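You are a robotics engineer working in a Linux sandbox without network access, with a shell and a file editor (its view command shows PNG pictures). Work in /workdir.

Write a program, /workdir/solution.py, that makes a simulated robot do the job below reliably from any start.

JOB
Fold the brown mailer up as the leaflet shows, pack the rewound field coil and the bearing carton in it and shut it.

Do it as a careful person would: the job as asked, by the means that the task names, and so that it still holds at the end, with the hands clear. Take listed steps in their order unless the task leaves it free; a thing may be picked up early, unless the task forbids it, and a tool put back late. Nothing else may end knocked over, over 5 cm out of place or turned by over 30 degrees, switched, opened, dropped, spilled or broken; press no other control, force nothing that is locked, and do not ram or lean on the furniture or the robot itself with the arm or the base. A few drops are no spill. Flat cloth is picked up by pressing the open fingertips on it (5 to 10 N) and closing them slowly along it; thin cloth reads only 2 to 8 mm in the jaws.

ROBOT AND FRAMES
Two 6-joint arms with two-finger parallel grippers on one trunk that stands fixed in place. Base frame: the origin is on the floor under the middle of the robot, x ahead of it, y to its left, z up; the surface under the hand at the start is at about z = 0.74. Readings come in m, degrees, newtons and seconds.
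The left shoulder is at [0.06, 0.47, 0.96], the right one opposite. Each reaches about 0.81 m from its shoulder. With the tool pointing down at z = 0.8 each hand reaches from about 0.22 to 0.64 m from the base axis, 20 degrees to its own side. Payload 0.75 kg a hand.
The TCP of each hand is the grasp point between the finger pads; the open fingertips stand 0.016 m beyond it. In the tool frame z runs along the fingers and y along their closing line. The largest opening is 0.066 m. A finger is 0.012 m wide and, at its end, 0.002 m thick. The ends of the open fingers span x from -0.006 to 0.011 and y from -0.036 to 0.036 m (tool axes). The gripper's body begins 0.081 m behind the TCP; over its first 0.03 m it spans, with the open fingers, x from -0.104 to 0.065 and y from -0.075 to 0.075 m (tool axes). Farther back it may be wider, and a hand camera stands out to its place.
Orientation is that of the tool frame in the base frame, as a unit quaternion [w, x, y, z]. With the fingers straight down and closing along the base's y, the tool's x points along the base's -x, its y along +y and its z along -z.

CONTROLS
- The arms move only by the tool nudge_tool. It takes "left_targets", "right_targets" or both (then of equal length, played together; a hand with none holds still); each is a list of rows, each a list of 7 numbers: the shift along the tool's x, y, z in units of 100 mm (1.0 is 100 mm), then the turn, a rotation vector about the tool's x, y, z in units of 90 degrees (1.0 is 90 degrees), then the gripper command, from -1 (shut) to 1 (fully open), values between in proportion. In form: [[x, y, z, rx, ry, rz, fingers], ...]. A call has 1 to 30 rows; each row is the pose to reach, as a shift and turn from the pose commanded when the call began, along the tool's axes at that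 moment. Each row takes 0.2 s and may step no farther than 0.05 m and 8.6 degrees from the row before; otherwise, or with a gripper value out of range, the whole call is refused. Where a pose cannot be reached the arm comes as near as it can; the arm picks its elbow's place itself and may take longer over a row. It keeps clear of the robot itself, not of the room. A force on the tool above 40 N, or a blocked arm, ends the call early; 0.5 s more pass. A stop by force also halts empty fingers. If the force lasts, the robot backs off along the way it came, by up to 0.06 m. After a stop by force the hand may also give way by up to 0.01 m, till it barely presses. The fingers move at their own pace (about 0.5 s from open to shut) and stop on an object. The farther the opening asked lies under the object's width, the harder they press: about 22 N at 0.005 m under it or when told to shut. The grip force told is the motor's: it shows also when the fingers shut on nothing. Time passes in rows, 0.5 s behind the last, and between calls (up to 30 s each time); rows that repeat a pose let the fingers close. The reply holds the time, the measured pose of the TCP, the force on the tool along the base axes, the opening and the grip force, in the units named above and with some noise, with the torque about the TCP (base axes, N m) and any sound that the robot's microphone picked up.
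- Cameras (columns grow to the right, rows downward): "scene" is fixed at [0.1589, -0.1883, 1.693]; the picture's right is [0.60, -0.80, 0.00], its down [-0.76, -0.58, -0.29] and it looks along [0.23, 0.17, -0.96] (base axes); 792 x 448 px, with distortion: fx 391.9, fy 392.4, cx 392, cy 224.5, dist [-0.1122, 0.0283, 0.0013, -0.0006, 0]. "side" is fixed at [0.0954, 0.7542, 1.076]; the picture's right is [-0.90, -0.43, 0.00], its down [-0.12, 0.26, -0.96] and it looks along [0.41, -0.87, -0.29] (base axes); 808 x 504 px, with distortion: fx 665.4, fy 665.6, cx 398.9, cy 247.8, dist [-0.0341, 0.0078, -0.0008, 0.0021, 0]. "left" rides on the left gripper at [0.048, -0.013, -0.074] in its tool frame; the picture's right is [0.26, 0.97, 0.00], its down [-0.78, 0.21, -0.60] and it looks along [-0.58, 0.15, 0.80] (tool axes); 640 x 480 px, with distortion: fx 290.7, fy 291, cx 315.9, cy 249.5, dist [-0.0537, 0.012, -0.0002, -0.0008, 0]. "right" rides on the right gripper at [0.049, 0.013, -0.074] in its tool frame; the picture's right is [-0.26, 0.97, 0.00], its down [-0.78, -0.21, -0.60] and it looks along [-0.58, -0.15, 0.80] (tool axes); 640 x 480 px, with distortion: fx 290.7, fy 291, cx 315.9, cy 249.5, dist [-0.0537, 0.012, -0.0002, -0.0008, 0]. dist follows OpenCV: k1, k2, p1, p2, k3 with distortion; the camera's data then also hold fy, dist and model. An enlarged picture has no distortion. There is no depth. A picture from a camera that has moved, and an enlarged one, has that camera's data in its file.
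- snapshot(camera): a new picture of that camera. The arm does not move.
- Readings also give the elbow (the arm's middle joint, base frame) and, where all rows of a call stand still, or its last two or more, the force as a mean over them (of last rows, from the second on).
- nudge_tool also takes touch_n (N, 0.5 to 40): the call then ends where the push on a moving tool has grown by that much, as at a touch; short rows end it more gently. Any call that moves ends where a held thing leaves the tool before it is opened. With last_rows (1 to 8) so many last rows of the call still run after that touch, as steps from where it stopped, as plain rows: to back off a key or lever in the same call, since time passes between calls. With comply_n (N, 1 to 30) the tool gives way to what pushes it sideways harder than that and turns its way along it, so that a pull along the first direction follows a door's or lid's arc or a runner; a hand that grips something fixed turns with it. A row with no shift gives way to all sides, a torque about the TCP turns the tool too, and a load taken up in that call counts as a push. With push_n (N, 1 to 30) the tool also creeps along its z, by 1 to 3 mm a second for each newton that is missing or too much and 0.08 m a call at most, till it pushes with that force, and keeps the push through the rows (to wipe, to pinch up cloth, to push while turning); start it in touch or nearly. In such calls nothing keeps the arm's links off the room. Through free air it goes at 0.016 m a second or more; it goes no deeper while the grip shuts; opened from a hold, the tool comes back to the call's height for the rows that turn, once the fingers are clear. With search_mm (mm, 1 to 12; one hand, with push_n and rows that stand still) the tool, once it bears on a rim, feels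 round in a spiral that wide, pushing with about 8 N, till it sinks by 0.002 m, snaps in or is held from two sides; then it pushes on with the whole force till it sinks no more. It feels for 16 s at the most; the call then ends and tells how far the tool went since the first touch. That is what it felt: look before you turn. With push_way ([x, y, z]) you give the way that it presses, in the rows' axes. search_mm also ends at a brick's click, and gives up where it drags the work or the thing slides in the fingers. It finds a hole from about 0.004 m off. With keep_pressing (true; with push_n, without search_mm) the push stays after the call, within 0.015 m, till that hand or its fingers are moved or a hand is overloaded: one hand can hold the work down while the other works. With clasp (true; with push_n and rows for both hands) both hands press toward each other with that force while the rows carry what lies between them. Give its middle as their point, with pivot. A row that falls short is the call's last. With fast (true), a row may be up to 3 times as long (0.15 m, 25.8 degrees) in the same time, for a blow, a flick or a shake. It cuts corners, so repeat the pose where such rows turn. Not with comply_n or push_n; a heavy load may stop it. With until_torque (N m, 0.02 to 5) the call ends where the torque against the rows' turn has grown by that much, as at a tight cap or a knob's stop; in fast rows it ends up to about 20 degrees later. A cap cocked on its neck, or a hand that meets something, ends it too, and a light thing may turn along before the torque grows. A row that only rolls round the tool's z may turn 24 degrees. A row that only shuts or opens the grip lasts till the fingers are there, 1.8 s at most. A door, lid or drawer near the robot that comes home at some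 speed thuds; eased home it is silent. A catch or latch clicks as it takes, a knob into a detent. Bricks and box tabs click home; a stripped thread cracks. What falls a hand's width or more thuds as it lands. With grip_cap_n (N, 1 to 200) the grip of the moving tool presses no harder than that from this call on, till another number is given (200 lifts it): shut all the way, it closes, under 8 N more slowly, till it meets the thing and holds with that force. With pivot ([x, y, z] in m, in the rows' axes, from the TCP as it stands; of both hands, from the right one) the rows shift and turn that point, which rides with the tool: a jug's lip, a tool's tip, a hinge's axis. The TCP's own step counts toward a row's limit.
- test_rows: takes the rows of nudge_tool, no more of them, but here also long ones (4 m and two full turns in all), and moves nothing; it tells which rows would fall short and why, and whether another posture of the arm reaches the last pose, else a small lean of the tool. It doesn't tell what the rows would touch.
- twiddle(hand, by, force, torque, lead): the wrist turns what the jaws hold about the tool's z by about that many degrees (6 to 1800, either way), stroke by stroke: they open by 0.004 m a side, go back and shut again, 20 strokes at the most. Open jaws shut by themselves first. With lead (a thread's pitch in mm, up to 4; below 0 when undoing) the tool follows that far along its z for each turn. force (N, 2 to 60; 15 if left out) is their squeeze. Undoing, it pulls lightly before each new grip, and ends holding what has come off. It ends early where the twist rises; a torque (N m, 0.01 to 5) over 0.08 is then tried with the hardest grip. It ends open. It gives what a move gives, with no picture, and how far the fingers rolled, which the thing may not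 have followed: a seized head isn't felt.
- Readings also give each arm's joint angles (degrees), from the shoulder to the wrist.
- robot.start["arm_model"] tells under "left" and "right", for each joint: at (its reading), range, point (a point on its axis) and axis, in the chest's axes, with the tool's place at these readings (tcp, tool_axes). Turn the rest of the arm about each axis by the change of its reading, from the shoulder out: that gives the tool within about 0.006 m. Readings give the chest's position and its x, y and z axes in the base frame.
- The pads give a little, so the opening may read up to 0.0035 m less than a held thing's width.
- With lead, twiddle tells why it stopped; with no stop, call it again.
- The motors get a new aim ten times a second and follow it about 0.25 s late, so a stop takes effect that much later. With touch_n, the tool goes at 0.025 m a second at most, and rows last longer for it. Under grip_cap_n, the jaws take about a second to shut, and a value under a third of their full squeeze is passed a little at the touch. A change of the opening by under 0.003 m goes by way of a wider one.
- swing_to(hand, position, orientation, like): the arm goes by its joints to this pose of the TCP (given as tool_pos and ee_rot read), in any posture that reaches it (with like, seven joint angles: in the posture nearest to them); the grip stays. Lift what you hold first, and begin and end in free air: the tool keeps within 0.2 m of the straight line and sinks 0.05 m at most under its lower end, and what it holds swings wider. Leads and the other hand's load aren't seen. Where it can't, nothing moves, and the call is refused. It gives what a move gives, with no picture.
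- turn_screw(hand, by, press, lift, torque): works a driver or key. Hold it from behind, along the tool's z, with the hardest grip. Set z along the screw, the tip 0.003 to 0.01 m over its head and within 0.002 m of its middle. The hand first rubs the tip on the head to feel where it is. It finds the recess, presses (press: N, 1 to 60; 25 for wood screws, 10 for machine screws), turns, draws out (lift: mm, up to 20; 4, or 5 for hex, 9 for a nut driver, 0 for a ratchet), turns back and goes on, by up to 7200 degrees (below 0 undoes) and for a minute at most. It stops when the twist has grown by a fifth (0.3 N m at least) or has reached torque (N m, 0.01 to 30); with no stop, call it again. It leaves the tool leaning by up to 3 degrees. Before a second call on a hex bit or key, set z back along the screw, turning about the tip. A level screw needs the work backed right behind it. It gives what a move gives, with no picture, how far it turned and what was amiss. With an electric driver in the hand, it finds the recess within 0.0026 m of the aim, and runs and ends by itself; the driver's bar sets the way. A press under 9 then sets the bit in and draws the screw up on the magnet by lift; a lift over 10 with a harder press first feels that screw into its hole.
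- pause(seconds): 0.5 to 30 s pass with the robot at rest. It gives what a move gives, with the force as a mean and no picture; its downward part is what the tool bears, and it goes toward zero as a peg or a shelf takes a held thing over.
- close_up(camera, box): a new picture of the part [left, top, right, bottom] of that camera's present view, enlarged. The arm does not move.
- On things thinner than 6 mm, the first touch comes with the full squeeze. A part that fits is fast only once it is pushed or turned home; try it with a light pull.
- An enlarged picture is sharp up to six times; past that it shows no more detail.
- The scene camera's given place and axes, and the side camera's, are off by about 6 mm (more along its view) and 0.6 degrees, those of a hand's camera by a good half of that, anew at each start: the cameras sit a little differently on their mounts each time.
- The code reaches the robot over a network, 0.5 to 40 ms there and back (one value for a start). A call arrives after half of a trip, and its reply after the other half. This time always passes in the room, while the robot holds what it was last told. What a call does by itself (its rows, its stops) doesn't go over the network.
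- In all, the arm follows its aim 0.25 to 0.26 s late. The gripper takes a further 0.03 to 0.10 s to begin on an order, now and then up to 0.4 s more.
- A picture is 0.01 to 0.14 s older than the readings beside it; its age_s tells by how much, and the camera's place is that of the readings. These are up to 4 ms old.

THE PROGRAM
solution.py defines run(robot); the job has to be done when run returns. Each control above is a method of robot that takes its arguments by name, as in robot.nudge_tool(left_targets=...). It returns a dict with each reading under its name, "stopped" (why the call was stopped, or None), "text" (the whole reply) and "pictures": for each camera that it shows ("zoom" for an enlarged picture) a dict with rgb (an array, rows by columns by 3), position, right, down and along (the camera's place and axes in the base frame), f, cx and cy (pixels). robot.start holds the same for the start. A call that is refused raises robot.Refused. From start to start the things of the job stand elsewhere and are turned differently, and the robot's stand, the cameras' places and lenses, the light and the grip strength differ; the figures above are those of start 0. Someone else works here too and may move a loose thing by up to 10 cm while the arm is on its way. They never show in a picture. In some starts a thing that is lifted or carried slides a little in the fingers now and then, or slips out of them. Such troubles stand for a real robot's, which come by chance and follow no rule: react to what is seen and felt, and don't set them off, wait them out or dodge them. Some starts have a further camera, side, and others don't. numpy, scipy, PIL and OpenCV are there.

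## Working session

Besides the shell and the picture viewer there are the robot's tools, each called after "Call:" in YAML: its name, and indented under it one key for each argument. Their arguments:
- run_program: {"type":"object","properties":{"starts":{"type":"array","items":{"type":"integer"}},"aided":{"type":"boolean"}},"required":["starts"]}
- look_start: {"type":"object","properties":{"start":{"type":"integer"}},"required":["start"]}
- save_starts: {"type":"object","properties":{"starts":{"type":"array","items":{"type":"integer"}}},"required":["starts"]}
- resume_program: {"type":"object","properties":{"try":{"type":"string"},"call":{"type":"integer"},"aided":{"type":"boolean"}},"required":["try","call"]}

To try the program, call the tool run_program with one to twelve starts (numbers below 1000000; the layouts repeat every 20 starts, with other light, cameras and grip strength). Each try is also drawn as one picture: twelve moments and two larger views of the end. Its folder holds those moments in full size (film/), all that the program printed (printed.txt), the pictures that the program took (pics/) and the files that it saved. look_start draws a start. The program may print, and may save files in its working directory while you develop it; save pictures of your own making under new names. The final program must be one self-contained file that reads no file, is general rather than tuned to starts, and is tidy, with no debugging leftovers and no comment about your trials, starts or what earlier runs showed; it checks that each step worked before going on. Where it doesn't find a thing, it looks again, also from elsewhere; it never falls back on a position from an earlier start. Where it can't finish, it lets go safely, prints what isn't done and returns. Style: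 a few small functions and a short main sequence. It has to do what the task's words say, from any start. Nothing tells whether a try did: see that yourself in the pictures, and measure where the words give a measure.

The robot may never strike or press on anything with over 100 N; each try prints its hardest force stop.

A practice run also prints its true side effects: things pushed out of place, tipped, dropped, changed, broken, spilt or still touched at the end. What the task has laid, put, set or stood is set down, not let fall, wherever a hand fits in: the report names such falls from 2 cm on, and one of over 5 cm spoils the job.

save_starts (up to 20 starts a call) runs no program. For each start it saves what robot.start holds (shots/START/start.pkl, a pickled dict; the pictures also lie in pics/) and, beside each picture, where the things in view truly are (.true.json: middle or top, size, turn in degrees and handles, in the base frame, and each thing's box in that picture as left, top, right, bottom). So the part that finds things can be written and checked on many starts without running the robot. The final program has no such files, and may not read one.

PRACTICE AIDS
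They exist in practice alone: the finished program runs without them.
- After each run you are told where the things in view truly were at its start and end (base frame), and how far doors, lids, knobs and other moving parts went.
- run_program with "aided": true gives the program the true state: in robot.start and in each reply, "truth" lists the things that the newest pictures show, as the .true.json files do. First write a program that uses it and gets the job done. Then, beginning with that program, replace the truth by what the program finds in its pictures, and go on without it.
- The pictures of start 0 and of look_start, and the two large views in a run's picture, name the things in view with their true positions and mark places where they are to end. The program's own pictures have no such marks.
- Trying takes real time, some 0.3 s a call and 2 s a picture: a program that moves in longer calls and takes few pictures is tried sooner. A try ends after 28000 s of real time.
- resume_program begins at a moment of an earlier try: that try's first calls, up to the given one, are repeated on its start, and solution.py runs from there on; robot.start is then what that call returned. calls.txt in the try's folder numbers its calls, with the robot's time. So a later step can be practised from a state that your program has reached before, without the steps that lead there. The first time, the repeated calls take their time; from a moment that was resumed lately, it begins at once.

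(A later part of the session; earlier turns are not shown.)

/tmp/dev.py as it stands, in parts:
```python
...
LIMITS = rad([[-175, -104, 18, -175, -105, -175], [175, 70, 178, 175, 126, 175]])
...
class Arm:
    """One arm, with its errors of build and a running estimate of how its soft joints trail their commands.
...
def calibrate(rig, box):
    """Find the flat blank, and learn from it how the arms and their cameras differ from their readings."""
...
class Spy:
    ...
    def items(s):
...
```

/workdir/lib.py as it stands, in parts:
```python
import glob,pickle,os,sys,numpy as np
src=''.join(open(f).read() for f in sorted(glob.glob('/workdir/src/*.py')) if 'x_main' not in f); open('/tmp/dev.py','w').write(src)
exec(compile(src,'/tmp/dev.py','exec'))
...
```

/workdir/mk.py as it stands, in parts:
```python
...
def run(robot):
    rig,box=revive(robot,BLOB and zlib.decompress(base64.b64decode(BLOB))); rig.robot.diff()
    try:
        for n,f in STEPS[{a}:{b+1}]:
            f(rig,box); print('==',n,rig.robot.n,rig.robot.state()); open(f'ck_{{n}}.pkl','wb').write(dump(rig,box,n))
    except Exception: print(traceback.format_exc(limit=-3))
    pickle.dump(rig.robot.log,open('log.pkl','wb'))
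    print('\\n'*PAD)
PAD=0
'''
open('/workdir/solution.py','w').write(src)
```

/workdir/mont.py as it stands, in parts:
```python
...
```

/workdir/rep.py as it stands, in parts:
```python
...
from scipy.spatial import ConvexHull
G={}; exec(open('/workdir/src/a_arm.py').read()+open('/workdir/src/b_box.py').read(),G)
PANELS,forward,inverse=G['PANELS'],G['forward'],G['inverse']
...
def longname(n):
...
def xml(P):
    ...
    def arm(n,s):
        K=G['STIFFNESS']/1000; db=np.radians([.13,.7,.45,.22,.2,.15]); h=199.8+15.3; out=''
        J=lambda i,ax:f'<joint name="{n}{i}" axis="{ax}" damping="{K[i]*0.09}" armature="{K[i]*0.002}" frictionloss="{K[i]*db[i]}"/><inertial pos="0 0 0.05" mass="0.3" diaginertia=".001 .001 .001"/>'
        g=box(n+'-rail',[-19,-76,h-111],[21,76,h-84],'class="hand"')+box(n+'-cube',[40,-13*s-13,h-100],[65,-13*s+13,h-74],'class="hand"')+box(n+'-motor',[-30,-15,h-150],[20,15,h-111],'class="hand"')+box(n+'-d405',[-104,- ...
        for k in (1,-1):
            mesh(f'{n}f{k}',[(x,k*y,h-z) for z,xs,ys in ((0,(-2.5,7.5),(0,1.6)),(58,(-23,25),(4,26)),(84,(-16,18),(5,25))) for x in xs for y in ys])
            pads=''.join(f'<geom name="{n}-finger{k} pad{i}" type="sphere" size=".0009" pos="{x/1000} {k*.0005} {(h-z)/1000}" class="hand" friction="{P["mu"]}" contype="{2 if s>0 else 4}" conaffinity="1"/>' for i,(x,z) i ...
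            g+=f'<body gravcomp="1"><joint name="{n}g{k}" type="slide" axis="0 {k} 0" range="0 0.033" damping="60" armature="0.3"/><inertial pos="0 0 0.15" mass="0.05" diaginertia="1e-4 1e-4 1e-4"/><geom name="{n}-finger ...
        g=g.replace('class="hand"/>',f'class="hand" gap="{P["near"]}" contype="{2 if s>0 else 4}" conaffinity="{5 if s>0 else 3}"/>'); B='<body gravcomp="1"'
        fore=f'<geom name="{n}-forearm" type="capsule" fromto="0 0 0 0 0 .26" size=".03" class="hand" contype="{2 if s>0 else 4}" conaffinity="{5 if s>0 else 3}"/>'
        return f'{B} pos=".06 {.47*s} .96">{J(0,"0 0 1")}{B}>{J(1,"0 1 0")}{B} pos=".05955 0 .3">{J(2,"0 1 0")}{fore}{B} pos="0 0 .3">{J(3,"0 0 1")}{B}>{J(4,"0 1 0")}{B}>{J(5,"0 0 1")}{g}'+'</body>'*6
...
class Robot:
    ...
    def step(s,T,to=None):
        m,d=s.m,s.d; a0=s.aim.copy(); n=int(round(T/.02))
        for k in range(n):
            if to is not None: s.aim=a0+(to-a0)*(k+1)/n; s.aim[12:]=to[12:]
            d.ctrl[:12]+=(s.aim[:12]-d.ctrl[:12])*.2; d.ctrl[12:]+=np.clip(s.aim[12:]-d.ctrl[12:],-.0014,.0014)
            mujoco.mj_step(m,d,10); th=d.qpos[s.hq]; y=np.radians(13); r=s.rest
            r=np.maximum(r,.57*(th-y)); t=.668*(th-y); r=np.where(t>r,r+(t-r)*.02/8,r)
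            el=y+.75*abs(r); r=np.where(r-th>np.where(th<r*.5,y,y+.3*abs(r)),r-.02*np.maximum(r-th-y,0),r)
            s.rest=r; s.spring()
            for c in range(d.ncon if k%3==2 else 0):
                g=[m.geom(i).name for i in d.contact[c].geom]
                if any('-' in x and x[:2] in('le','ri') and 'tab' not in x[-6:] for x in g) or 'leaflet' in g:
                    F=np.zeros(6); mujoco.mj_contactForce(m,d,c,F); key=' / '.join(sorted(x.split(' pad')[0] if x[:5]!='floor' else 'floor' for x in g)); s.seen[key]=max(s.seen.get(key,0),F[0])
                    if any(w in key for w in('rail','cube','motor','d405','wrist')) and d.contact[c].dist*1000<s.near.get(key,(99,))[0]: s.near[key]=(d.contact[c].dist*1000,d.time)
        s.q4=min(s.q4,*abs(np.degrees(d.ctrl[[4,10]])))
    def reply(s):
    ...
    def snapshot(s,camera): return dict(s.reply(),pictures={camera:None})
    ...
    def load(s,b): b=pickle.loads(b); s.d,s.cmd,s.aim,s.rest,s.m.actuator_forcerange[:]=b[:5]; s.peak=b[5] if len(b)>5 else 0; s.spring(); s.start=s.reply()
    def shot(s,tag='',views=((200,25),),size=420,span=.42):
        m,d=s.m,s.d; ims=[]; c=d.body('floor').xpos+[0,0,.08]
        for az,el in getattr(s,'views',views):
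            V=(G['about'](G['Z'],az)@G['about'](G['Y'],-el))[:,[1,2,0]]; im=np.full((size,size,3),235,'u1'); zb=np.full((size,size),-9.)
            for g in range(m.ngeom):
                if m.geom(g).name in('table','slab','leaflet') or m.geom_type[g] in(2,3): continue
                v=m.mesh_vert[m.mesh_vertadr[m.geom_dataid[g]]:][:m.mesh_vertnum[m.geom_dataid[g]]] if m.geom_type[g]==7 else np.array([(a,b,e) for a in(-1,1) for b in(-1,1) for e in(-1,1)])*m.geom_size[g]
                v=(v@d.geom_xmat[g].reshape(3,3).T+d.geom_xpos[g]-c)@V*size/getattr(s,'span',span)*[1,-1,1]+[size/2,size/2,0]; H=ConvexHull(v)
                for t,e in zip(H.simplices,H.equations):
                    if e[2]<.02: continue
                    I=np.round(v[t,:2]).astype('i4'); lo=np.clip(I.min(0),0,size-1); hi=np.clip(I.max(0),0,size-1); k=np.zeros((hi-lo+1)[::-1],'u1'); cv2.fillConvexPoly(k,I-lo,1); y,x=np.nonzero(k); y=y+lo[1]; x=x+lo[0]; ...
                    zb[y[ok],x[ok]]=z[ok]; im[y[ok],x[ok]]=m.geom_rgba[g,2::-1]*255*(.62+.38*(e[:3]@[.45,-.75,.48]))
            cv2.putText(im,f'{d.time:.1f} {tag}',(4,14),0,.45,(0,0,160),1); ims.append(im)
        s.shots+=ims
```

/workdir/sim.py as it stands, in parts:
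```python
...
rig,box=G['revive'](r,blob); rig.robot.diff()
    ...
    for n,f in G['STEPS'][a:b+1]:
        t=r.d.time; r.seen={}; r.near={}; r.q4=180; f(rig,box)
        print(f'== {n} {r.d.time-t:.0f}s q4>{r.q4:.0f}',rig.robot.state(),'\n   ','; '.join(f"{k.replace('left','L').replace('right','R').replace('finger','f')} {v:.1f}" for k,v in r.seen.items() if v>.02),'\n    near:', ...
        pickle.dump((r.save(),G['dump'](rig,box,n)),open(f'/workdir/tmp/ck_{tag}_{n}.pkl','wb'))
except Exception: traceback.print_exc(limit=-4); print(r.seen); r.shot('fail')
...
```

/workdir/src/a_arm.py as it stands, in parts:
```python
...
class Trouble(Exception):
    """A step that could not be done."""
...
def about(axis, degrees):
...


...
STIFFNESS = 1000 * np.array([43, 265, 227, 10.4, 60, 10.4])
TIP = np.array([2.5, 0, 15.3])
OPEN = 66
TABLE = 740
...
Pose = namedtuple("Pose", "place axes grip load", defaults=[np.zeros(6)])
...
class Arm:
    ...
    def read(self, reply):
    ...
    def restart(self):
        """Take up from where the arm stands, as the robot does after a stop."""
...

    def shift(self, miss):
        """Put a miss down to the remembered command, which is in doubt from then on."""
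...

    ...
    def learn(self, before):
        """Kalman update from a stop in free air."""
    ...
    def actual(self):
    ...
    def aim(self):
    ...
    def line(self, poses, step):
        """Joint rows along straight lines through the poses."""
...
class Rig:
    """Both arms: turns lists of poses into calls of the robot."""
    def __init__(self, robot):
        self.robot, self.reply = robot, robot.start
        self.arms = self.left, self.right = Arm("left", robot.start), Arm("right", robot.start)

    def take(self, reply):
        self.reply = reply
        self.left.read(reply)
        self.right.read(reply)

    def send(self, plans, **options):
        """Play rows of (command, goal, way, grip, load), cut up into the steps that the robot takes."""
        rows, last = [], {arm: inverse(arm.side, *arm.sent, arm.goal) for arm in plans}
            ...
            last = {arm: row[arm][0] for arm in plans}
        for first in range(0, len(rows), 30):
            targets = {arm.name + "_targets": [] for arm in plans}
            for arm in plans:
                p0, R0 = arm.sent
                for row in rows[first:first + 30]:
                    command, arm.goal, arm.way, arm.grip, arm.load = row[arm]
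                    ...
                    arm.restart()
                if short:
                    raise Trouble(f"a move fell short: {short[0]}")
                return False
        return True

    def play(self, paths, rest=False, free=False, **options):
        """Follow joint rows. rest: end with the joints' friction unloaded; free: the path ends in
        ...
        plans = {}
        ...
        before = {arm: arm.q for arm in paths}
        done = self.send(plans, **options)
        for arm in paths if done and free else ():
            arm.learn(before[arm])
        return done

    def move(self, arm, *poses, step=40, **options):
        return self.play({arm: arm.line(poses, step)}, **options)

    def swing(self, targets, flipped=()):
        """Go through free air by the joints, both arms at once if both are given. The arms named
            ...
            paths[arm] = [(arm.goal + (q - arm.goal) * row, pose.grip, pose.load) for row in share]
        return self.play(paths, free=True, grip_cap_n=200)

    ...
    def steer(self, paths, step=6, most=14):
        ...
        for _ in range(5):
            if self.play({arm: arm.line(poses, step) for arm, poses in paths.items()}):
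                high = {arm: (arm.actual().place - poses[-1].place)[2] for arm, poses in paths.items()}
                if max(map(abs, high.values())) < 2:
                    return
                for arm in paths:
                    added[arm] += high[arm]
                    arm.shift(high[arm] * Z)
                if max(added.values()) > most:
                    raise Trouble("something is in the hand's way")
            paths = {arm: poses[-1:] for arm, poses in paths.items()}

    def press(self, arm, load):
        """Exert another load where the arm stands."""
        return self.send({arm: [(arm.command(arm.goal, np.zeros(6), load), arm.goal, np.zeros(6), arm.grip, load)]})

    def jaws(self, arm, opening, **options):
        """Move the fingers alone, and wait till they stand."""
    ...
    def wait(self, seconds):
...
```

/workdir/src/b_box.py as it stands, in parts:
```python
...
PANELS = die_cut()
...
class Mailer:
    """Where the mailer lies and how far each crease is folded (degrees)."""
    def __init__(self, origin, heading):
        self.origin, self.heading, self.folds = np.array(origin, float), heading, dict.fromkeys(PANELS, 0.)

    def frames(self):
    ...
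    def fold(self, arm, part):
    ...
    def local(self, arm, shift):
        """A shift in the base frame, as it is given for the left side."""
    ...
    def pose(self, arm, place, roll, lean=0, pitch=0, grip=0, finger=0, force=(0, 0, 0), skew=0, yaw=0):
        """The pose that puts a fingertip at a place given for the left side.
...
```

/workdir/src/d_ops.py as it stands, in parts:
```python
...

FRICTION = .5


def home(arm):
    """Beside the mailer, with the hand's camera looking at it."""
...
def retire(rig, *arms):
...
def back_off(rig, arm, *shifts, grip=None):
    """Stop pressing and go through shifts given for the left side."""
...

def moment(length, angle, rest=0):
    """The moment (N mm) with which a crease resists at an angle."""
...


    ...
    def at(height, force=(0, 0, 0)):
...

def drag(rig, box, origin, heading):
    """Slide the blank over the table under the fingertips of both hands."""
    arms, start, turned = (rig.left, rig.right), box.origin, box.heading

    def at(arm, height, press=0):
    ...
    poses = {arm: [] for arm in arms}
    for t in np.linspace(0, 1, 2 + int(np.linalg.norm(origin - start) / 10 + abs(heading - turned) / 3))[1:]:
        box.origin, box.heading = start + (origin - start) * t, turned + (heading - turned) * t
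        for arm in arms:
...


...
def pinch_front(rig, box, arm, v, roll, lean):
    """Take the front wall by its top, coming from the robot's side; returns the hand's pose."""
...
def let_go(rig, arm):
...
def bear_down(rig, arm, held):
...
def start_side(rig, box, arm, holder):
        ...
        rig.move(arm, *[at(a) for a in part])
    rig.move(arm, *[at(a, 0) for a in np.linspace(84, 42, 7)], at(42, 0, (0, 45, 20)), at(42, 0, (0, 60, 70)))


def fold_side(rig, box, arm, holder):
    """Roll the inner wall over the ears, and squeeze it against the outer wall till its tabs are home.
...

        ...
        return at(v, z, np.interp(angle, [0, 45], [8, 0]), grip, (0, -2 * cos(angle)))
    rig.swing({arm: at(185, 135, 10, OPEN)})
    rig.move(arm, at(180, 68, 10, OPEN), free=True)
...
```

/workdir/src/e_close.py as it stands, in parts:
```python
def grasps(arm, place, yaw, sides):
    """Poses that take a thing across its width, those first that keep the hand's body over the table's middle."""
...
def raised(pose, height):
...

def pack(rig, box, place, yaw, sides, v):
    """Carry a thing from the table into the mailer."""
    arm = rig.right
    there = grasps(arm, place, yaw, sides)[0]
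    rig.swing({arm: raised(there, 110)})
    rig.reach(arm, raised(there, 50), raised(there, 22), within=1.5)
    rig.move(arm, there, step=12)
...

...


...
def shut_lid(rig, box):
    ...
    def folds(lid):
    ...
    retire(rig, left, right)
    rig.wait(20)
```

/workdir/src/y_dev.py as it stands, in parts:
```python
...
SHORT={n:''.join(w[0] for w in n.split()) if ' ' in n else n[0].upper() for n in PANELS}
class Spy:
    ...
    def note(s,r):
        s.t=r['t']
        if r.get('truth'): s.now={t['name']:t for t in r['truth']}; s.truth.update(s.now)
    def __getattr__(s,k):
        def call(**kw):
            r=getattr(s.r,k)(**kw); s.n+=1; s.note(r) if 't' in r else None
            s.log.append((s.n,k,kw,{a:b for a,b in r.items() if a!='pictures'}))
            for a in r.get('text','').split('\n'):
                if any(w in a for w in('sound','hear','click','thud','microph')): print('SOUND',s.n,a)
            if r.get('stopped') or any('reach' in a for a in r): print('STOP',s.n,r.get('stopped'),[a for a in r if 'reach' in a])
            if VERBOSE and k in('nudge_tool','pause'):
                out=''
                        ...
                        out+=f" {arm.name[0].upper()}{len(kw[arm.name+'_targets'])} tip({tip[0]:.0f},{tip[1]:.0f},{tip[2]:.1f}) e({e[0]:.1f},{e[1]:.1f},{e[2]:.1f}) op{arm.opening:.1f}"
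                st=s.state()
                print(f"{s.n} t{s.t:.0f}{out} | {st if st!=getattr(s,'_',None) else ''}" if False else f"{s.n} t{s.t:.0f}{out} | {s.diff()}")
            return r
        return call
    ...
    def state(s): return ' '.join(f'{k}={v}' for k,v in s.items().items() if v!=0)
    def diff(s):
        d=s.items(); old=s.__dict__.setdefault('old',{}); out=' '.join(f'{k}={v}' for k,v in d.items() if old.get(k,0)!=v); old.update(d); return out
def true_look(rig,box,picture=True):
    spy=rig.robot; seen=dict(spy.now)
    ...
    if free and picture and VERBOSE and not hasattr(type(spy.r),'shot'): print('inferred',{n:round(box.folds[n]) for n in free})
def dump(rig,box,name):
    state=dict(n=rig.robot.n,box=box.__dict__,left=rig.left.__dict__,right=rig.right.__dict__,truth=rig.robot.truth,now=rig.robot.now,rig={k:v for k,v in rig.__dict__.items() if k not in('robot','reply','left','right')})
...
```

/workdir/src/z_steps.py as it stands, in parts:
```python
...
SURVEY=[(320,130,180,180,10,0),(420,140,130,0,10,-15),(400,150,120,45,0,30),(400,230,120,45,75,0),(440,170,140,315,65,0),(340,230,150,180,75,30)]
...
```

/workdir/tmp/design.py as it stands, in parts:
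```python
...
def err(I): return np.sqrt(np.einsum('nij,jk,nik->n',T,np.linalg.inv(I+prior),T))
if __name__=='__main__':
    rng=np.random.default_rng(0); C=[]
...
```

```bash
cd /workdir && cp -r src old/src_048 && python3 - <<'E'
import json,glob,numpy as np
for s in (0,3,8,9):
    T={}
    for f in glob.glob(f'shots/{s}/pics/*.true.json'):
        d=json.load(open(f)); d=d if isinstance(d,list) else d.get('things',d.get('truth'))
        for t in d: T[t['name']]=t
    print(s,[(n,np.round(np.array(t.get('centre',t.get('top')))*1000).astype(int).tolist(),np.round(np.array(t.get('size',[0]))*1000).astype(int).tolist(),round(t.get('yaw',0))) for n,t in T.items() if 'mailer' not in n])
E
sed -n 1,12p runs/047_start0/printed.txt | cut -c1-200; grep -c . runs/047_start0/calls.txt
```

```text
0 [('rewound field coil', [471, -202, 748], [62, 46, 17], -18), ('bearing carton', [356, -248, 748], [50, 50, 17], -115)]
3 [('rewound field coil', [310, -239, 748], [62, 46, 17], 51), ('bearing carton', [452, -216, 748], [50, 50, 17], -142)]
8 [('rewound field coil', [544, -228, 748], [62, 46, 17], -84), ('bearing carton', [383, -321, 748], [50, 50, 17], 1)]
9 [('rewound field coil', [416, -328, 748], [62, 46, 17], -153), ('bearing carton', [573, -227, 748], [50, 50, 17], -112), ('red link plug', [360, 299, 762], [30, 12, 33], -90)]
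inferred {'front': 86, 'back': 88, 'right outer': 90}
353 t655 L26 tip(-91,150,110.5) e(-0.3,-0.0,-0.4) op50.2 | F=86 L=-1 T=57 ro=90 at=(351,40,0,h2,t0)
354 t657 L7 tip(-59,18,50.5) e(1.7,0.4,-0.3) op50.2 | B=90 rfe=90 ri=90
355 t658 L2 tip(-58,17,50.5) e(2.2,-1.1,-0.4) op2.4 | at=(353,40,0,h2,t0)
356 t659 L2 tip(-58,17,50.5) e(2.2,-1.1,-0.4) op2.4 | 
357 t660 L2 tip(-58,17,50.5) e(2.0,-0.7,-0.3) op2.4 | 
358 t661 L1 tip(-58,17,50.4) e(2.1,-0.5,-0.5) op2.4 | at=(353,40,1,h2,t0)
359 t667 R30 tip(96,-118,159.1) e(0.2,-1.2,-2.9) op65.7 | 
360 t668 R3 tip(69,-138,144.8) e(0.6,-1.1,-2.3) op65.7 | 
361 t670 R4 tip(58,-68,125.1) e(-2.3,-0.5,-1.9) op65.6 | rbe=90 rw=95 at=(353,41,1,h2,t0)
362 t672 R3 tip(42,-61,124.1) e(1.2,-1.0,-0.6) op60.3 | L=1 rw=101
363 t673 R3 tip(34,-58,118.2) e(3.0,-3.5,-3.3) op47.3 | L=5 rw=110
404
```

```bash
cd /workdir && python3 mont.py 2 700 shots/8/pics/000_scene.png shots/9/pics/000_scene.png shots/3/pics/000_scene.png shots/16/pics/000_scene.png
```

```text
(no output)
```

View /workdir/tmp/a.png

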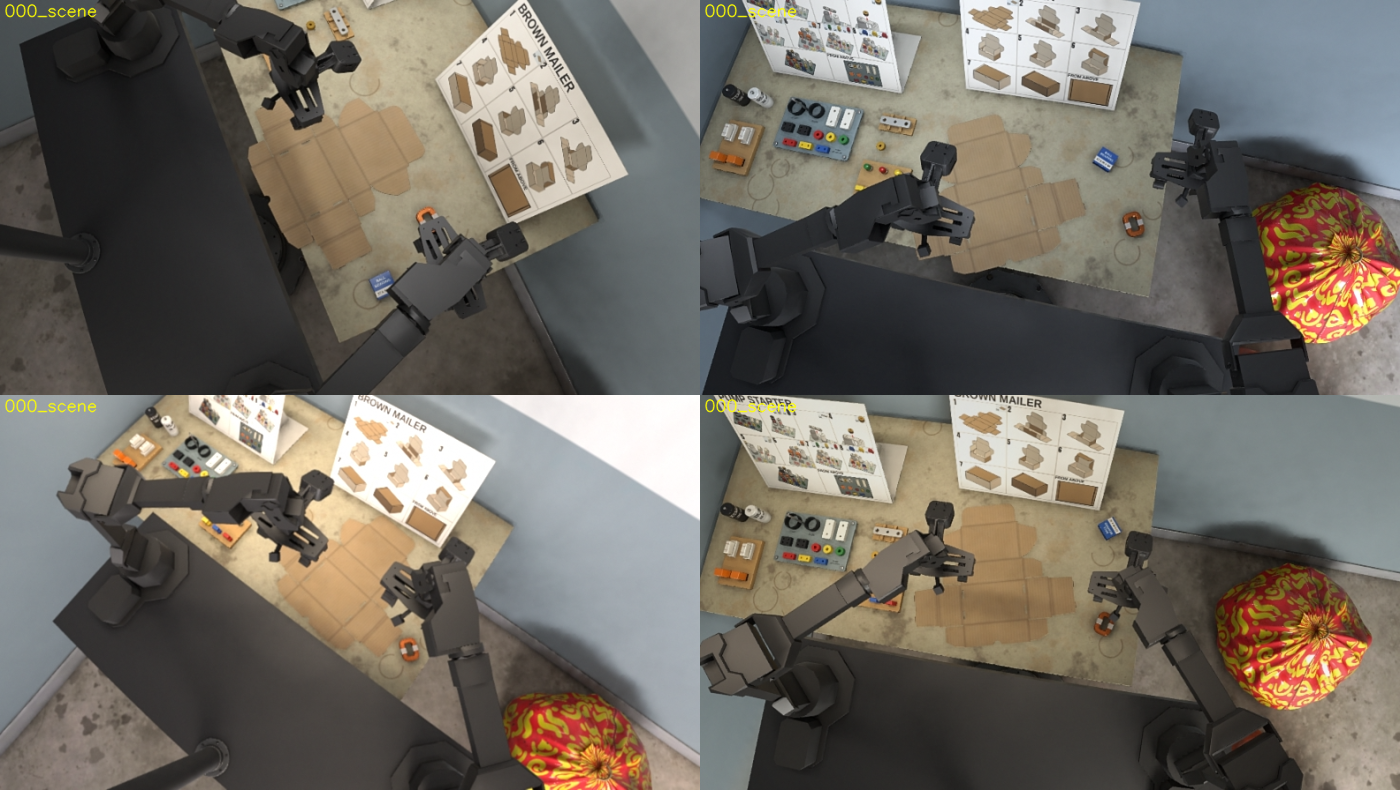

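```bash
cd /workdir && python3 - <<'E'
import pickle
L=pickle.load(open('runs/036_start0/log.pkl','rb'))
for n,c,kw,r in L:
    if 'click' in r.get('text',''): print(n,c,{k:v for k,v in r.items() if k not in('truth','text') and not k.startswith(('left','right','chest'))}); print([l for l in r['text'].split('\n') if 'click' in l])
print([(k,(v if k!='truth' else len(v))) for k,v in [r for n,c,kw,r in L if c=='snapshot'][0].items()])
import collections
print(collections.Counter(c for n,c,kw,r in L))
s,out=pickle.load(open('runs/048_start0/survey.pkl','rb')); print(out[0][1].keys(),out[0][1]['pictures']['left'].keys())
E
grep -v "^ *$" runs/036_start0/printed.txt | cut -c1-170 | sed -n 1,70p; cat runs/048_start0/pics/002_left.json | head -c 600; head -5 runs/048_start0/calls.txt | cut -c1-200
```

```text
228 nudge_tool {'stopped': None, 't': 450.9, 'heard': 'click, click'}
['heard: click, click']
[('stopped', None), ('text', 'taken'), ('taken', ''), ('truth', 16)]
Counter({'nudge_tool': 25, 'snapshot': 2})
dict_keys(['stopped', 'text', 'taken', 'truth', 'pictures']) dict_keys(['position', 'right', 'down', 'along', 'f', 'cx', 'cy', 'fy', 'dist', 'model', 'age_s', 'rgb'])
inferred {'right outer': 61}
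217 t437 R18 tip(-11,-218,127.7) e(-0.2,-0.3,-1.6) op63.5 | lt=83 rt=38 at=(346,41,1,h0,t0)
218 t438 R3 tip(-10,-211,62.0) e(0.8,1.6,-0.4) op63.5 | rbe=89 ro=46
219 t441 R12 tip(-16,-87,70.5) e(-4.0,3.5,0.4) op49.4 | rfe=90 rbe=90 ro=90 rt=71 ri=7
220 t442 R4 tip(-12,-76,51.5) e(-0.4,0.4,1.7) op39.6 | rt=89 ri=27 at=(346,41,0,h0,t0)
221 t444 R3 tip(-14,-78,34.6) e(-1.5,1.3,0.5) op35.5 | rt=90 ri=50 at=(346,41,1,h0,t0)
222 t445 R3 tip(-11,-84,28.1) e(1.3,1.0,6.1) op20.5 | rt=91 ri=72 at=(346,41,0,h1,t0)
223 t446 R1 tip(-12,-82,14.7) e(0.1,1.0,2.7) op27.9 | rfe=89 rbe=89 ro=89 rt=92 ri=70 at=(346,41,1,h1,t0)
224 t448 R4 tip(-11,-90,15.1) e(0.6,0.5,3.1) op9.3 | rfe=90 rbe=90 ro=90 rt=70 ri=110 at=(346,41,0,h1,t0)
225 t449 R2 tip(-11,-89,15.2) e(0.6,0.5,3.1) op9.3 | 
226 t450 R1 tip(-12,-90,15.2) e(-0.4,-0.3,3.2) op8.5 | rt=75 ri=105 at=(346,41,1,h0,t0)
227 t450 R1 tip(-12,-90,14.8) e(0.1,-0.0,2.8) op8.8 | rt=79 ri=102 at=(346,41,0,h0,t0)
SOUND 228 heard: click, click
228 t451 R1 tip(-10,-90,14.9) e(1.8,-0.5,3.0) op10.5 | rt=80 ri=101 at=(347,42,1,h1,t0)
229 t452 R2 tip(-10,-89,13.7) e(1.9,0.5,1.7) op8.4 | 
230 t453 R1 tip(-13,-91,10.3) e(-0.5,-1.4,-1.7) op30.5 | rt=79 ri=100
231 t454 R2 tip(-13,-92,10.0) e(-0.7,-1.6,-2.0) op30.5 | 
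232 t455 R4 tip(-12,-90,90.1) e(0.1,-0.2,-1.9) op30.5 | 
233 t456 R2 tip(-11,-88,76.5) e(0.8,0.1,0.5) op0.0 | 
234 t457 R1 tip(-13,-88,68.1) e(-1.1,0.0,1.1) op0.0 | rt=80 at=(347,42,0,h1,t0)
235 t458 R1 tip(-13,-88,67.6) e(-0.9,0.1,1.6) op0.0 | rt=84 ri=95
236 t459 R1 tip(-13,-88,66.9) e(-0.9,0.2,2.0) op0.0 | rt=89 ri=91
237 t460 R3 tip(-13,-88,103.4) e(-0.7,-0.3,-1.6) op0.0 | rt=90 ri=89 at=(347,42,1,h1,t0)
238 t460 L1 tip(-57,50,49.7) e(0.6,2.2,-1.2) op2.6 | at=(347,40,1,h1,t0)
239 t462 L2 tip(-57,48,50.3) e(-0.0,1.0,-0.7) op39.6 | at=(347,39,0,h1,t0)
240 t463 L3 tip(-57,49,99.7) e(-0.0,1.0,-1.3) op39.6 | 
241 t468 L26 tip(6,230,144.5) e(-0.3,-1.2,-0.2) op65.7 R26 tip(1,-274,145.0) e(0.8,0.6,0.3) op65.8 | 
== sideR 241 lfe=90 lbe=90 lo=90 lt=83 li=96 at=(347,39,0,h1,t0)
{"position": [0.3359, 0.3184, 0.9719], "right": [0.9672, 0.2541, -0.0058], "down": [0.2067, -0.7733, 0.5994], "along": [0.1477, -0.5808, -0.8004], "f": 290.7, "cx": 315.9, "cy": 249.5, "fy": 291.0, "dist": [-0.0537, 0.012, -0.0002, -0.0008, 0], "model": "radial", "age_s": 0.052}1 3.5 s nudge_tool
2 3.5 s snapshot
3 3.5 s snapshot
4 3.6 s snapshot
5 7.0 s nudge_tool
```

```bash
cd /workdir && python3 - <<'E'
import re
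def sub(f,a,b,n=1):
    s=open(f).read(); assert s.count(a)>=1,(f,a); open(f,'w').write(s.replace(a,b) if n==0 else s.replace(a,b,n))
A='src/a_arm.py'
sub(A,'''        self.robot, self.reply = robot, robot.start
''','''        self.robot, self.reply, self.clicks = robot, robot.start, 0
''')
sub(A,'''        self.reply = reply
        self.left''','''        self.reply, self.clicks = reply, self.clicks + str(reply.get("heard")).count("click")
        self.left''')
sub(A,'''        for first in range(0, len(rows), 30):
            targets = {arm.name + "_targets": [] for arm in plans}
            for arm in plans:
                p0, R0 = arm.sent
                for row in rows[first:first + 30]:''','''        for first in range(0, len(rows), 30):
            targets = {arm.name + "_targets": [] for arm in plans}
            for arm in plans:
                p0, R0 = arm.sent
                for row in rows[first:first + 30]:''')
sub(A,'''                if short:
                    raise Trouble(f"a move fell short: {short[0]}")
                return False
        return True
''','''                if short or "left the tool" not in self.reply["stopped"]:
                    raise Trouble(f"a move ended early: {short[0] if short else self.reply['stopped']}")
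                reached = np.argmin([sum(np.linalg.norm(row[arm][1] - arm.q) for arm in plans) for row in rows[first:first + 30]])
                return self.send({arm: [row[arm] for row in rows[first + reached:]] for arm in plans}, **options)
''')
sub(A,'''        done = self.send(plans, **options)
        for arm in paths if done and free else ():
            arm.learn(before[arm])
        return done
''','''        self.send(plans, **options)
        for arm in paths if free else ():
            arm.learn(before[arm])
''')
sub(A,'return self.play({arm: arm.line(poses, step)}, **options)','self.play({arm: arm.line(poses, step)}, **options)')
sub(A,'return self.play(paths, free=True, grip_cap_n=200)','self.play(paths, free=True, grip_cap_n=200)')
sub(A,'return self.send({arm: [(arm.command','self.send({arm: [(arm.command')
sub(A,'''            if self.play({arm: arm.line(poses, step) for arm, poses in paths.items()}):
                high = {arm: (arm.actual().place - poses[-1].place)[2] for arm, poses in paths.items()}
                if max(map(abs, high.values())) < 2:
                    return
                for arm in paths:
                    added[arm] += high[arm]
                    arm.shift(high[arm] * Z)
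                if max(added.values()) > most:
                    raise Trouble("something is in the hand's way")
''','''            self.play({arm: arm.line(poses, step) for arm, poses in paths.items()})
            high = {arm: (arm.actual().place - poses[-1].place)[2] for arm, poses in paths.items()}
            if max(map(abs, high.values())) < 2:
                return
            for arm in paths:
                added[arm] += high[arm]
                arm.shift(high[arm] * Z)
            if max(added.values()) > most:
                raise Trouble("something is in the hand's way")
''')
sub(A,'TIP = np.array([2.5, 0, 15.3])','TIP = np.array([2.5, 0, 15.6])')
D='src/d_ops.py'
sub(D,'''def moment(length''','''def withdraw(rig):
    """Let go, and draw both hands out along their fingers."""
    for arm in rig.arms:
        arm.restart()
        p, R, *_ = arm.aim()
        if np.linalg.norm(p - home(arm).place) > 30:
            rig.jaws(arm, min(arm.opening + 12, OPEN), grip_cap_n=200)
            out = p - 60 * R[:, 2]
            rig.move(arm, Pose(out, R, arm.grip), Pose(np.r_[out[:2], max(out[2], TABLE + 150)], R, arm.grip))
    retire(rig, *rig.arms)


def moment(length''')
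sub(D,'''def drag(rig, box, origin, heading):''','''def drag(rig, box):''')
sub(D,'''    arms, start, turned = (rig.left, rig.right), box.origin, box.heading
''','''    arms, start, turned = rig.arms, box.origin, box.heading
''')
sub(D,'''np.linalg.norm(origin - start) / 10 + abs(heading - turned) / 3))[1:]:
        box.origin, box.heading = start + (origin - start) * t, turned + (heading - turned) * t''','''np.linalg.norm(WORKPLACE - start) / 10 + abs(turned) / 3))[1:]:
        box.origin, box.heading = start + (WORKPLACE - start) * t, turned * (1 - t)''')
sub(D,'FRICTION = .5\n','FRICTION = .5\nWORKPLACE = np.array([340, 40, TABLE])\n')
sub(D,'''at(42, 0, (0, 45, 20)), at(42, 0, (0, 60, 70)))
''','''at(42, 0, (0, 45, 20)), at(42, 0, (0, 60, 70)))
    let_go(rig, holder)
    retire(rig, arm, holder)
''')
s=open(D).read(); i=s.index('    rig.swing({arm: at(185, 135, 10, OPEN)})')
s=s[:i].rstrip('\n')+'''

    def astride(lean, grip, v=90):
        return box.pose(arm, (-12, v, 12), 0, lean, 8, grip)
    clicks = rig.clicks
    bear_down(rig, holder, pinch_front(rig, box, holder, 50, 270, 25))
    rig.swing({arm: at(185, 135, 10, OPEN)})
    rig.move(arm, at(180, 68, 10, OPEN), free=True)
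    rig.move(arm, at(140, 72, 10, OPEN, (-1, 0)), at(110, 80, 10, OPEN, (-1.5, 0)), at(75, 81, 10, OPEN, (-2, -1)),
             at(66, 74, 9, 50, (-2, -2)), step=12)
    for part in np.array_split(np.linspace(5, 78, 10), 3):
        rig.move(arm, *map(rolling, part))
    rig.move(arm, astride(-5, 28, 83))
    for _ in range(2):
        rig.move(arm, astride(-3, 20, 85), astride(0, 10, 88), astride(4, 0), astride(6, 0))
        rig.jaws(arm, 0)
        for lean in 0, -5, -9, 0:
            rig.move(arm, astride(lean, 0))
        if rig.clicks > clicks + 1:
            break
    back_off(rig, arm, grip=30)
    rig.jaws(arm, 30)
    back_off(rig, arm, (0, 0, 80))
    if rig.clicks > clicks:
        rig.move(arm, at(88, 76, 0, 0), free=True)
        rig.move(arm, at(88, 67, 0, 0, (0, -5)), at(88, 66, 0, 0, (0, -12)), at(88, 65, 0, 0, (0, -16)))
        back_off(rig, arm, (0, 0, 40))
    let_go(rig, holder)
    retire(rig, arm, holder)
'''
open(D,'w').write(s)
E='src/e_close.py'
sub(E,'    rig.wait(20)\n','')
sub(E,'''def pack(rig, box, place, yaw, sides, v):
    """Carry a thing from the table into the mailer."""
    arm = rig.right
    there = grasps(arm, place, yaw, sides)[0]
    rig.swing({arm: raised(there, 110)})
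''','''def pack(rig, box, thing):
    """Carry a thing from the table into the mailer."""
    arm, v = rig.right, thing.berth
    there = grasps(arm, thing.place, thing.yaw, thing.sides)[0]
    rig.swing({arm: raised(there, 110)})
    spot(rig, box, thing, arm)
    there = grasps(arm, thing.place, thing.yaw, thing.sides)[0]
    rig.swing({arm: raised(there, 80)})
''')
open('src/x_main.py','w').write('''

# ---------------------------------------------------------------- the job

class Thing:
    def __init__(self, name, sides, berth):
        self.name, self.sides, self.berth, self.place, self.yaw = name, sides, berth, None, 0


def raise_front(rig, box):
    (fold_front if box.folds["front"] > 6 else start_front)(rig, box)


def raise_back(rig, box):
    (fold_back if box.folds["back"] > 40 else start_back)(rig, box)


def close_side(rig, box, arm, holder):
    (fold_side if box.fold(arm, "outer") > 25 else start_side)(rig, box, arm, holder)


def steps(rig, box):
    """The leaflet's steps: what is to be done, the test that it is, and the move with its arguments."""
    def past(angle, *parts):
        return lambda: all(box.folds[part] > angle for part in parts)

    def packed(thing):
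        return lambda: (abs(box.local(rig.left, thing.place - box.origin)[:2]) < [45, 70]).all()
    sides = rig.arms, rig.arms[::-1]
    return [("lay the blank within reach", lambda: np.linalg.norm(box.origin - WORKPLACE) < 12 and abs(box.heading) < 4, drag),
            ("fold the front wall up", past(70, "front"), raise_front),
            ("fold the back wall up", past(84, "back"), raise_back),
            *[(f"fold the {arm.name} ears in", past(78, arm.name + " front ear", arm.name + " back ear"), fold_ears, arm, holder)
              for arm, holder in sides],
            ("square the back wall", past(82, "back"), square_back),
            *[(f"roll the {arm.name} wall in", past(80, arm.name + " outer", arm.name + " inner"), close_side, arm, holder)
              for arm, holder in sides],
            *[(f"pack the {thing.name}", packed(thing), pack, thing) for thing in box.things],
            ("fold the tuck", past(45, "tuck"), crease_tuck, rig.right, rig.left),
            *[(f"fold the {arm.name} wing", past(82, arm.name + " wing"), fold_wing, arm, holder) for arm, holder in sides],
            ("shut the lid", past(85, "lid"), shut_lid)]


def see_to(rig, box, name, done, move, *arguments):
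    """Make a move, and look, till the step is done."""
    for _ in range(5):
        if done():
            return
        try:
            move(rig, box, *arguments)
        except Trouble as trouble:
            print(f"{name}: {trouble}")
            withdraw(rig)
        look(rig, box)
    if not done():
        raise Trouble(f"could not {name}")
''')
sub('src/b_box.py','''heading, dict.fromkeys(PANELS, 0.)
''','''heading, dict.fromkeys(PANELS, 0.)
''')
Y='src/y_dev.py'
sub(Y,"        s.t=r['t']\n","        s.t=r.get('t',s.__dict__.get('t',0))\n")
sub(Y,"s.note(r) if 't' in r else None","s.note(r)")
sub(Y,"""            for a in r.get('text','').split('\\n'):
                if any(w in a for w in('sound','hear','click','thud','microph')): print('SOUND',s.n,a)
""","""            if r.get('heard'): print('SOUND',s.n,r['heard'])
""")
sub(Y,"if VERBOSE and k in('nudge_tool','pause'):","if k in('nudge_tool','pause'):")
sub(Y,"""                st=s.state()
                print(f"{s.n} t{s.t:.0f}{out} | {st if st!=getattr(s,'_',None) else ''}" if False else f"{s.n} t{s.t:.0f}{out} | {s.diff()}")
""","""                say(f"{s.n} t{s.t:.0f}{out} | {s.diff()}"+(' !'+str(r['stopped']) if r.get('stopped') else '')+(' '+r['heard'] if r.get('heard') else ''))
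""")
s=open(Y).read(); i=s.index('def true_look'); j=s.index('def dump')
s=s[:i]+'''LINES=[]
def say(t):
    LINES.append(t)
    if VERBOSE: print(t)
def real(rig): return not hasattr(type(rig.robot.r),'shot')
def gauge(spy,p): return about(Z,spy.gauge[2])@p+np.r_[spy.gauge[:2],0]
def true_box(spy,seen,old):
    box=Mailer(old.origin,old.heading); box.folds=dict(old.folds)
    for n in PANELS:
        if n!='floor' and longname(n) in spy.truth and (longname(n) in seen or n.split()[-1] in('lid','tuck','wing')): box.folds[n]=float(spy.truth[longname(n)]['now'])
    m=spy.truth['brown mailer']; free=[n for n in ('front','back','left outer','right outer') if longname(n) not in seen]
    x0=np.r_[np.array(m['centre'][:2])*1000,(m['yaw']+270)%360-180,[box.folds[n] for n in free]]
    mid={n:np.r_[(np.min(P[3],0)+np.max(P[3],0))/2,1.5] for n,P in PANELS.items()}
    def res(x):
        box.origin,box.heading=np.r_[x[:2],740],x[2]; box.folds.update(zip(free,x[3:])); F=box.frames()
        return np.concatenate([(F[n][0]@mid[n]+F[n][1]-1000*np.array(seen[longname(n)]['centre']))*(1 if n.split()[-1] in('floor','front','back','outer','top','inner') else .4) for n in PANELS if longname(n) in seen]+[(x-x0)*([.3,.3,1]+[.01]*len(free))])
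    res(least_squares(res,x0,loss='soft_l1').x)
    for n in free: box.folds[n]=(box.folds[n]+180)%360-180
    box.origin,box.heading=gauge(spy,box.origin),box.heading+spy.gauge[2]
    return box
def record(rig,box,kind,arms):
    spy=rig.robot; seen={} if real(rig) else dict(spy.now); calls={}
    if real(rig):
        spy.snapshot(camera='scene'); seen.update(spy.now)
        for a in arms: spy.snapshot(camera=a.name); seen.update(spy.now); calls[a.name]=spy.n
    spy.now=seen; true=true_box(spy,seen,box)
    things={t.name:(gauge(spy,np.array(spy.truth[t.name]['centre'])*1000),spy.truth[t.name]['yaw']+spy.gauge[2]) for t in box.things if t.name in spy.truth}
    spy.looks.append(dict(kind=kind,step=spy.step,calls=calls,arms={a.name:(a.errors.copy(),a.q.copy()) for a in rig.arms},before=(box.origin.copy(),box.heading,dict(box.folds)),true=(true.origin,true.heading,dict(true.folds)),seen=list(seen),things=things))
    for t in box.things:
        if t.name in things: t.place,t.yaw=np.r_[things[t.name][0][:2],740],things[t.name][1]
    return true
def true_look(rig,box):
    true=record(rig,box,'look',rig.arms); box.origin,box.heading,box.folds=true.origin,true.heading,true.folds
    say(f"-- look {rig.robot.n} {rig.robot.step} ({box.origin[0]:.0f},{box.origin[1]:.0f},{box.heading:.0f}) "+' '.join(f'{SHORT[n]}={v:.0f}' for n,v in box.folds.items() if abs(v)>.6))
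def true_spot(rig,box,thing,arm): record(rig,box,'spot',[arm])
def dump(rig,box,name):
    spy=rig.robot; b=dict(box.__dict__); b['things']=[t.__dict__ for t in box.things]
    return pickle.dumps(dict(n=spy.n,box=b,left=rig.left.__dict__,right=rig.right.__dict__,truth=spy.truth,now=spy.now,gauge=spy.gauge))
def revive(robot,blob):
    spy=Spy(robot); rig=Rig(spy); box=Mailer((340,40,740),0); spy.rig,spy.box,spy.gauge,spy.looks,spy.step=rig,box,np.zeros(3),[],''
    box.things=[Thing('rewound field coil',2,-28),Thing('bearing carton',4,28)]
    if blob:
        st=pickle.loads(blob); spy.n=st['n']; spy.truth=st['truth']; spy.now=st['now']; spy.gauge=st['gauge']; rig.left.__dict__.update(st['left']); rig.right.__dict__.update(st['right'])
        for t,d in zip(box.things,st['box'].pop('things')): t.__dict__.update(d)
        box.__dict__.update(st['box'])
    return rig,box
VERBOSE=1; OPT={}
'''
open(Y,'w').write(s)
open('src/z_steps.py','w').write('''
look,spot=true_look,true_spot
def warm(rig,box):
    if real(rig):
        ok=calibrate(rig,box); spy=rig.robot; true=true_box(spy,dict(spy.now),box); spy.gauge[2]=box.heading-true.heading; spy.gauge[:2]=(box.origin-about(Z,spy.gauge[2])@true.origin)[:2]
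        print('cal',ok,np.round(box.origin-true.origin,1)[:2],round(spy.gauge[2],2))
    elif OPT.get('survey'):
        for *place,roll,lean,pitch in SURVEY: rig.swing({arm:Mailer((0,20,TABLE),0).pose(arm,place,roll,lean,pitch,OPEN) for arm in rig.arms},rig.arms if lean>35 else ())
    else:
        retire(rig,*rig.arms)
        for d in ([60,-60,-50],[-30,-30,30],[0,0,0]): rig.swing({a:home(a)._replace(place=home(a).place+np.multiply(d,[1,a.side,1])) for a in rig.arms})
    retire(rig,*rig.arms); look(rig,box)
NAMES_='warm drag front back earsL earsR square sideL sideR coil carton crease wingL wingR lid'.split()
def nth(k):
    def go(rig,box):
        rig.robot.step=NAMES_[k]
        if k==0: warm(rig,box)
        else: see_to(rig,box,*steps(rig,box)[k-1])
    return go
STEPS=[(n,nth(k)) for k,n in enumerate(NAMES_)]
''')
for f in ('mk.py','sim.py','lib.py'): sub(f," if 'x_main' not in f","")
sub('mk.py',"f(rig,box); print('==',n,rig.robot.n,rig.robot.state()); open","f(rig,box); say(f'== {{n}} {{rig.robot.n}}'); done=n; open")
sub('mk.py',"    try:\n","    global VERBOSE; VERBOSE={int(os.environ.get('V',0))}; done=None\n    try:\n")
sub('mk.py',"""    except Exception: print(traceback.format_exc(limit=-3))
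    pickle.dump(rig.robot.log,open('log.pkl','wb'))
    print('\\\\n'*PAD)
PAD=0
""","""    except Trouble as e: print('FAIL',e)
    except Exception: print(traceback.format_exc(limit=-3))
    print('last done:',done,'moves:',' '.join(l['step'] for l in rig.robot.looks if l['kind']=='look'))
    pickle.dump(rig.robot.log,open('log.pkl','wb')); pickle.dump(rig.robot.looks,open('looks.pkl','wb')); open('lines.txt','w').write('\\\\n'.join(LINES))
""")
sub('rep.py',"h=199.8+15.3","h=199.8+15.6")
sub('rep.py',"        s.q4=min(s.q4,","""        for g in range(m.ngeom):
            n=m.geom(g).name
            if '-' in n and m.geom_type[g] in(6,7):
                v=m.mesh_vert[m.mesh_vertadr[m.geom_dataid[g]]:][:m.mesh_vertnum[m.geom_dataid[g]]] if m.geom_type[g]==7 else np.array([(a,b,e) for a in(-1,1) for b in(-1,1) for e in(-1,1)])*m.geom_size[g]
                s.low=getattr(s,'low',[])+[(v@d.geom_xmat[g].reshape(3,3).T+d.geom_xpos[g])*1000-[0,0,740]] if d.geom_xpos[g][2]<.86 else getattr(s,'low',[])
        s.q4=min(s.q4,""")
sub('sim.py',"r.seen={}; r.near={};","r.seen={}; r.near={}; r.low=[np.array([[0,0,999.]])];")
sub('sim.py',"; r.shot(n)\n","; r.shot(n); P=np.vstack(r.low); lo=lambda m:np.round(P[m][P[m][:,2].argmin()]).astype(int).tolist() if m.any() else None; print('    low: left',lo(P[:,1]>270),'right',lo(P[:,1]<-160))\n")
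E
time python3 sim.py warm lid mu=.5 mc=.4 v=0 x=380 y=80 a=15 leaf=620 edge=150 o="dict(survey=1)" 2>&1 | cut -c1-420
```

```text
Traceback (most recent call last):
  File "/workdir/sim.py", line 6, in <module>
    opt=dict((a.split('=')[0],eval(a.split('=')[1])) for a in sys.argv[3:]); film=opt.pop('film',None); views=opt.pop('views',((215,25),)); span=opt.pop('span',.42); tag=opt.pop('tag','a'); G['VERBOSE']=opt.pop('v',1); rng=opt.pop('rng',None); frm=opt.pop('frm',tag); G['OPT']=opt.pop('o',{})
  File "/workdir/sim.py", line 6, in <genexpr>
    opt=dict((a.split('=')[0],eval(a.split('=')[1])) for a in sys.argv[3:]); film=opt.pop('film',None); views=opt.pop('views',((215,25),)); span=opt.pop('span',.42); tag=opt.pop('tag','a'); G['VERBOSE']=opt.pop('v',1); rng=opt.pop('rng',None); frm=opt.pop('frm',tag); G['OPT']=opt.pop('o',{})
                              ~~~~^^^^^^^^^^^^^^^^^
  File "<string>", line 1
    dict(survey
        ^
SyntaxError: '(' was never closed
real	0m1.690s
user	0m1.503s
sys	0m0.198s
```

```bash
cd /workdir && sed -i "s/eval(a.split('=')\[1\])/eval(a.split('=',1)[1])/" sim.py && time timeout 560 python3 sim.py warm lid mu=.5 mc=.4 v=0 x=380 y=80 a=15 leaf=660 edge=150 o="dict(survey=1)" 2>&1 | cut -c1-420
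```

```text
Traceback (most recent call last):
  File "/workdir/sim.py", line 15, in <module>
    t=r.d.time; r.seen={}; r.near={}; r.low=[np.array([[0,0,999.]])]; r.q4=180; f(rig,box)
                                                                                ~^^^^^^^^^
  File "/tmp/dev.py", line 1225, in go
    else: see_to(rig,box,*steps(rig,box)[k-1])
          ~~~~~~^^^^^^^^^^^^^^^^^^^^^^^^^^^^^^
  File "/tmp/dev.py", line 1124, in see_to
    raise Trouble(f"could not {name}")
Trouble: could not fold the back wall up
== warm 41s q4>0 rw=1 at=(370,29,1,h25,t0) 
    leaflet / tuck 377.2 
    near: 
    low: left [374, 293, 98] right [414, -170, -1]
== drag 19s q4>22 lt=1 rw=1 at=(348,38,1,h2,t0) 
    L outer / L-f1 12.8; L outer / L-f-1 12.7; R outer / R-f1 9.4; R outer / R-f-1 9.6 
    near: 
    low: left None right [353, -187, 0]
== front 58s q4>30 F=82 lfe=-1 lbe=1 lw=1 rfe=-1 at=(350,30,0,h4,t0) 
    floor / L-f1 21.3; front / L-f-1 16.1; L-f-1 / table 19.8; front / L-f1 20.7; floor / R-f1 7.5; floor / R-f-1 7.6; front l / L-f-1 3.8 
    near: front r / R-rail 4@110
    low: left None right [321, -193, 0]
fold the back wall up: a place is out of the right arm's reach
fold the back wall up: a place is out of the right arm's reach
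fold the back wall up: a place is out of the right arm's reach
fold the back wall up: a place is out of the right arm's reach
{'front r / left-finger-1': np.float64(10.613606692008632), 'front / left-finger1': np.float64(12.673562542605413), 'front r / left-finger1': np.float64(4.72161073502297), 'front / left-finger-1': np.float64(6.909917742621686), 'right back ear / right-cube': 0, 'right-rail / table': 0, 'right wing / right-finger-1': np.float64(2.3801669582475706), 'floor / left-finger-1': np.float64(12.529537532607906), 'floor / left
real	1m19.850s
user	1m19.522s
sys	0m0.101s
```

```bash
cd /workdir && sed -i "s/if '-' in n and m.geom_type\[g\] in(6,7)/if n.startswith(('left-','right-')) and m.geom_type[g] in(6,7)/" rep.py && cat > tmp/reach.py <<'E'
import sys; sys.path.insert(0,'.')
from lib import *; import lib,rep
start=rep.Robot().start
class Dry(Rig):
    def send(s,plans,**k):
        for arm,p in plans.items():
            for r in p:
                m=np.degrees(np.minimum(r[1]-LIMITS[0],LIMITS[1]-r[1])); 
                if m.min()<s.worst[0]: s.worst=(m.min(),arm.name[0]+str(m.argmin()+1))
            _,arm.goal,arm.way,arm.grip,arm.load=p[-1]; arm.q=arm.goal; arm.opening=max(arm.grip,50 if s.op=='start_front' else 3)
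    def jaws(s,arm,o,**k): arm.grip=o; arm.opening=max(o,50 if s.op=='start_front' else 3); s.clicks+=1
    def wait(s,t): pass
Arm.learn=lambda s,b:None
L0=LIMITS.copy()
def both(*p): return {f'{s} {k}':v for s in('left','right') for k,v in p}
st={}; OPS=[]
def add(f,n,**new): st.update({k.replace('_',' '):v for k,v in new.items()}); OPS.append((f,n,dict(st)))
add(start_front,0); add(fold_front,0,front=15); add(start_back,0,front=88); add(fold_back,0,back=55); add(fold_ears,1,back=88); add(fold_ears,-1); add(square_back,0,back=75)
add(start_side,1,back=88); add(fold_side,1); add(start_side,-1); add(fold_side,-1); add(crease_tuck,-1); add(fold_wing,1,tuck=57); add(fold_wing,-1,left_wing=91); add(shut_lid,0,right_wing=103)
def trial(f,n,folds,x,y,h):
    class R: pass
    R.start=start; rig=Dry(R); rig.worst=(99,''); rig.op=f.__name__; retire(rig,*rig.arms); box=Mailer((x,y,740),h); box.folds.update(folds)
    try: f(rig,box,*(rig.arms[::n] if n else ()))
    except Trouble as e: return 'XX'
    return f'{rig.worst[0]:.0f}{rig.worst[1]}'
if __name__=='__main__':
    P=eval(sys.argv[1]); print(' '*14,*[f'{str(p).replace(" ",""):>13}' for p in P])
    for f,n,folds in OPS: print(f'{f.__name__:12}{n:2}',*[f'{trial(f,n,folds,*p):>13}' for p in P])
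E
time python3 tmp/reach.py "[(340,40,0),(325,40,0),(355,40,0),(370,40,0),(340,20,0),(340,60,0),(340,75,0),(340,40,6),(340,40,-6)]"
```

```text
                  (340,40,0)    (325,40,0)    (355,40,0)    (370,40,0)    (340,20,0)    (340,60,0)    (340,75,0)    (340,40,6)   (340,40,-6)
start_front  0          12l2          14l2           9l2           7l2           8l2          15l2          17l2          13l2          10l2
fold_front   0          22r2          23r2          20r2          19r2          24r2          19r2          17r2          20r2          23r2
start_back   0          16r2          17r2          14r2          13r2          17r2          15r2          14r2          12r2          19r2
fold_back    0          10r2          12r2           8r2           5r2          11r2           8r2           7r2           4r2          15r2
fold_ears    1          27r2          28r2          25r2          24r2          29r2          24r2          21r2          27r2          26r2
fold_ears   -1          30r2          31r2          28r2          27r2          31r2          28r2          26r2          27r2          28l6
square_back  0          23r2          24r2          21r2          20r2          24r2          21r2          20r2          19r2          25r2
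start_side   1          35l5          32r6          35l5          35l5          35l5          32r6          30r6          28l3          20r6
fold_side    1          26l6          28l6          24l6          22l6          30l6          21l6          17l6          34l2          13l6
start_side  -1          35l5          34l3          35l5          35l5          35l5          33l3          32l3          35l3          32r3
fold_side   -1          24r2          25r2          22r2          21r2          27r2          20r2          18r2          24r2          23r2
crease_tuck -1          24r5          23r5          26r5          27r5          22r5          27r5          27r2          25r5          23r5
fold_wing    1          18l5          20l5          17l5          16l5          20l5          17l5          16l5          23l5          13l5
fold_wing   -1          18r2          20r2          15r2          13r2          19r2          16r2          14r2          12r2          22r2
shut_lid     0           4r5           4r5           4r5           4r5           3r5           6r5           7r5           1r5           6r5
real	0m15.929s
user	0m15.995s
sys	0m0.119s
```

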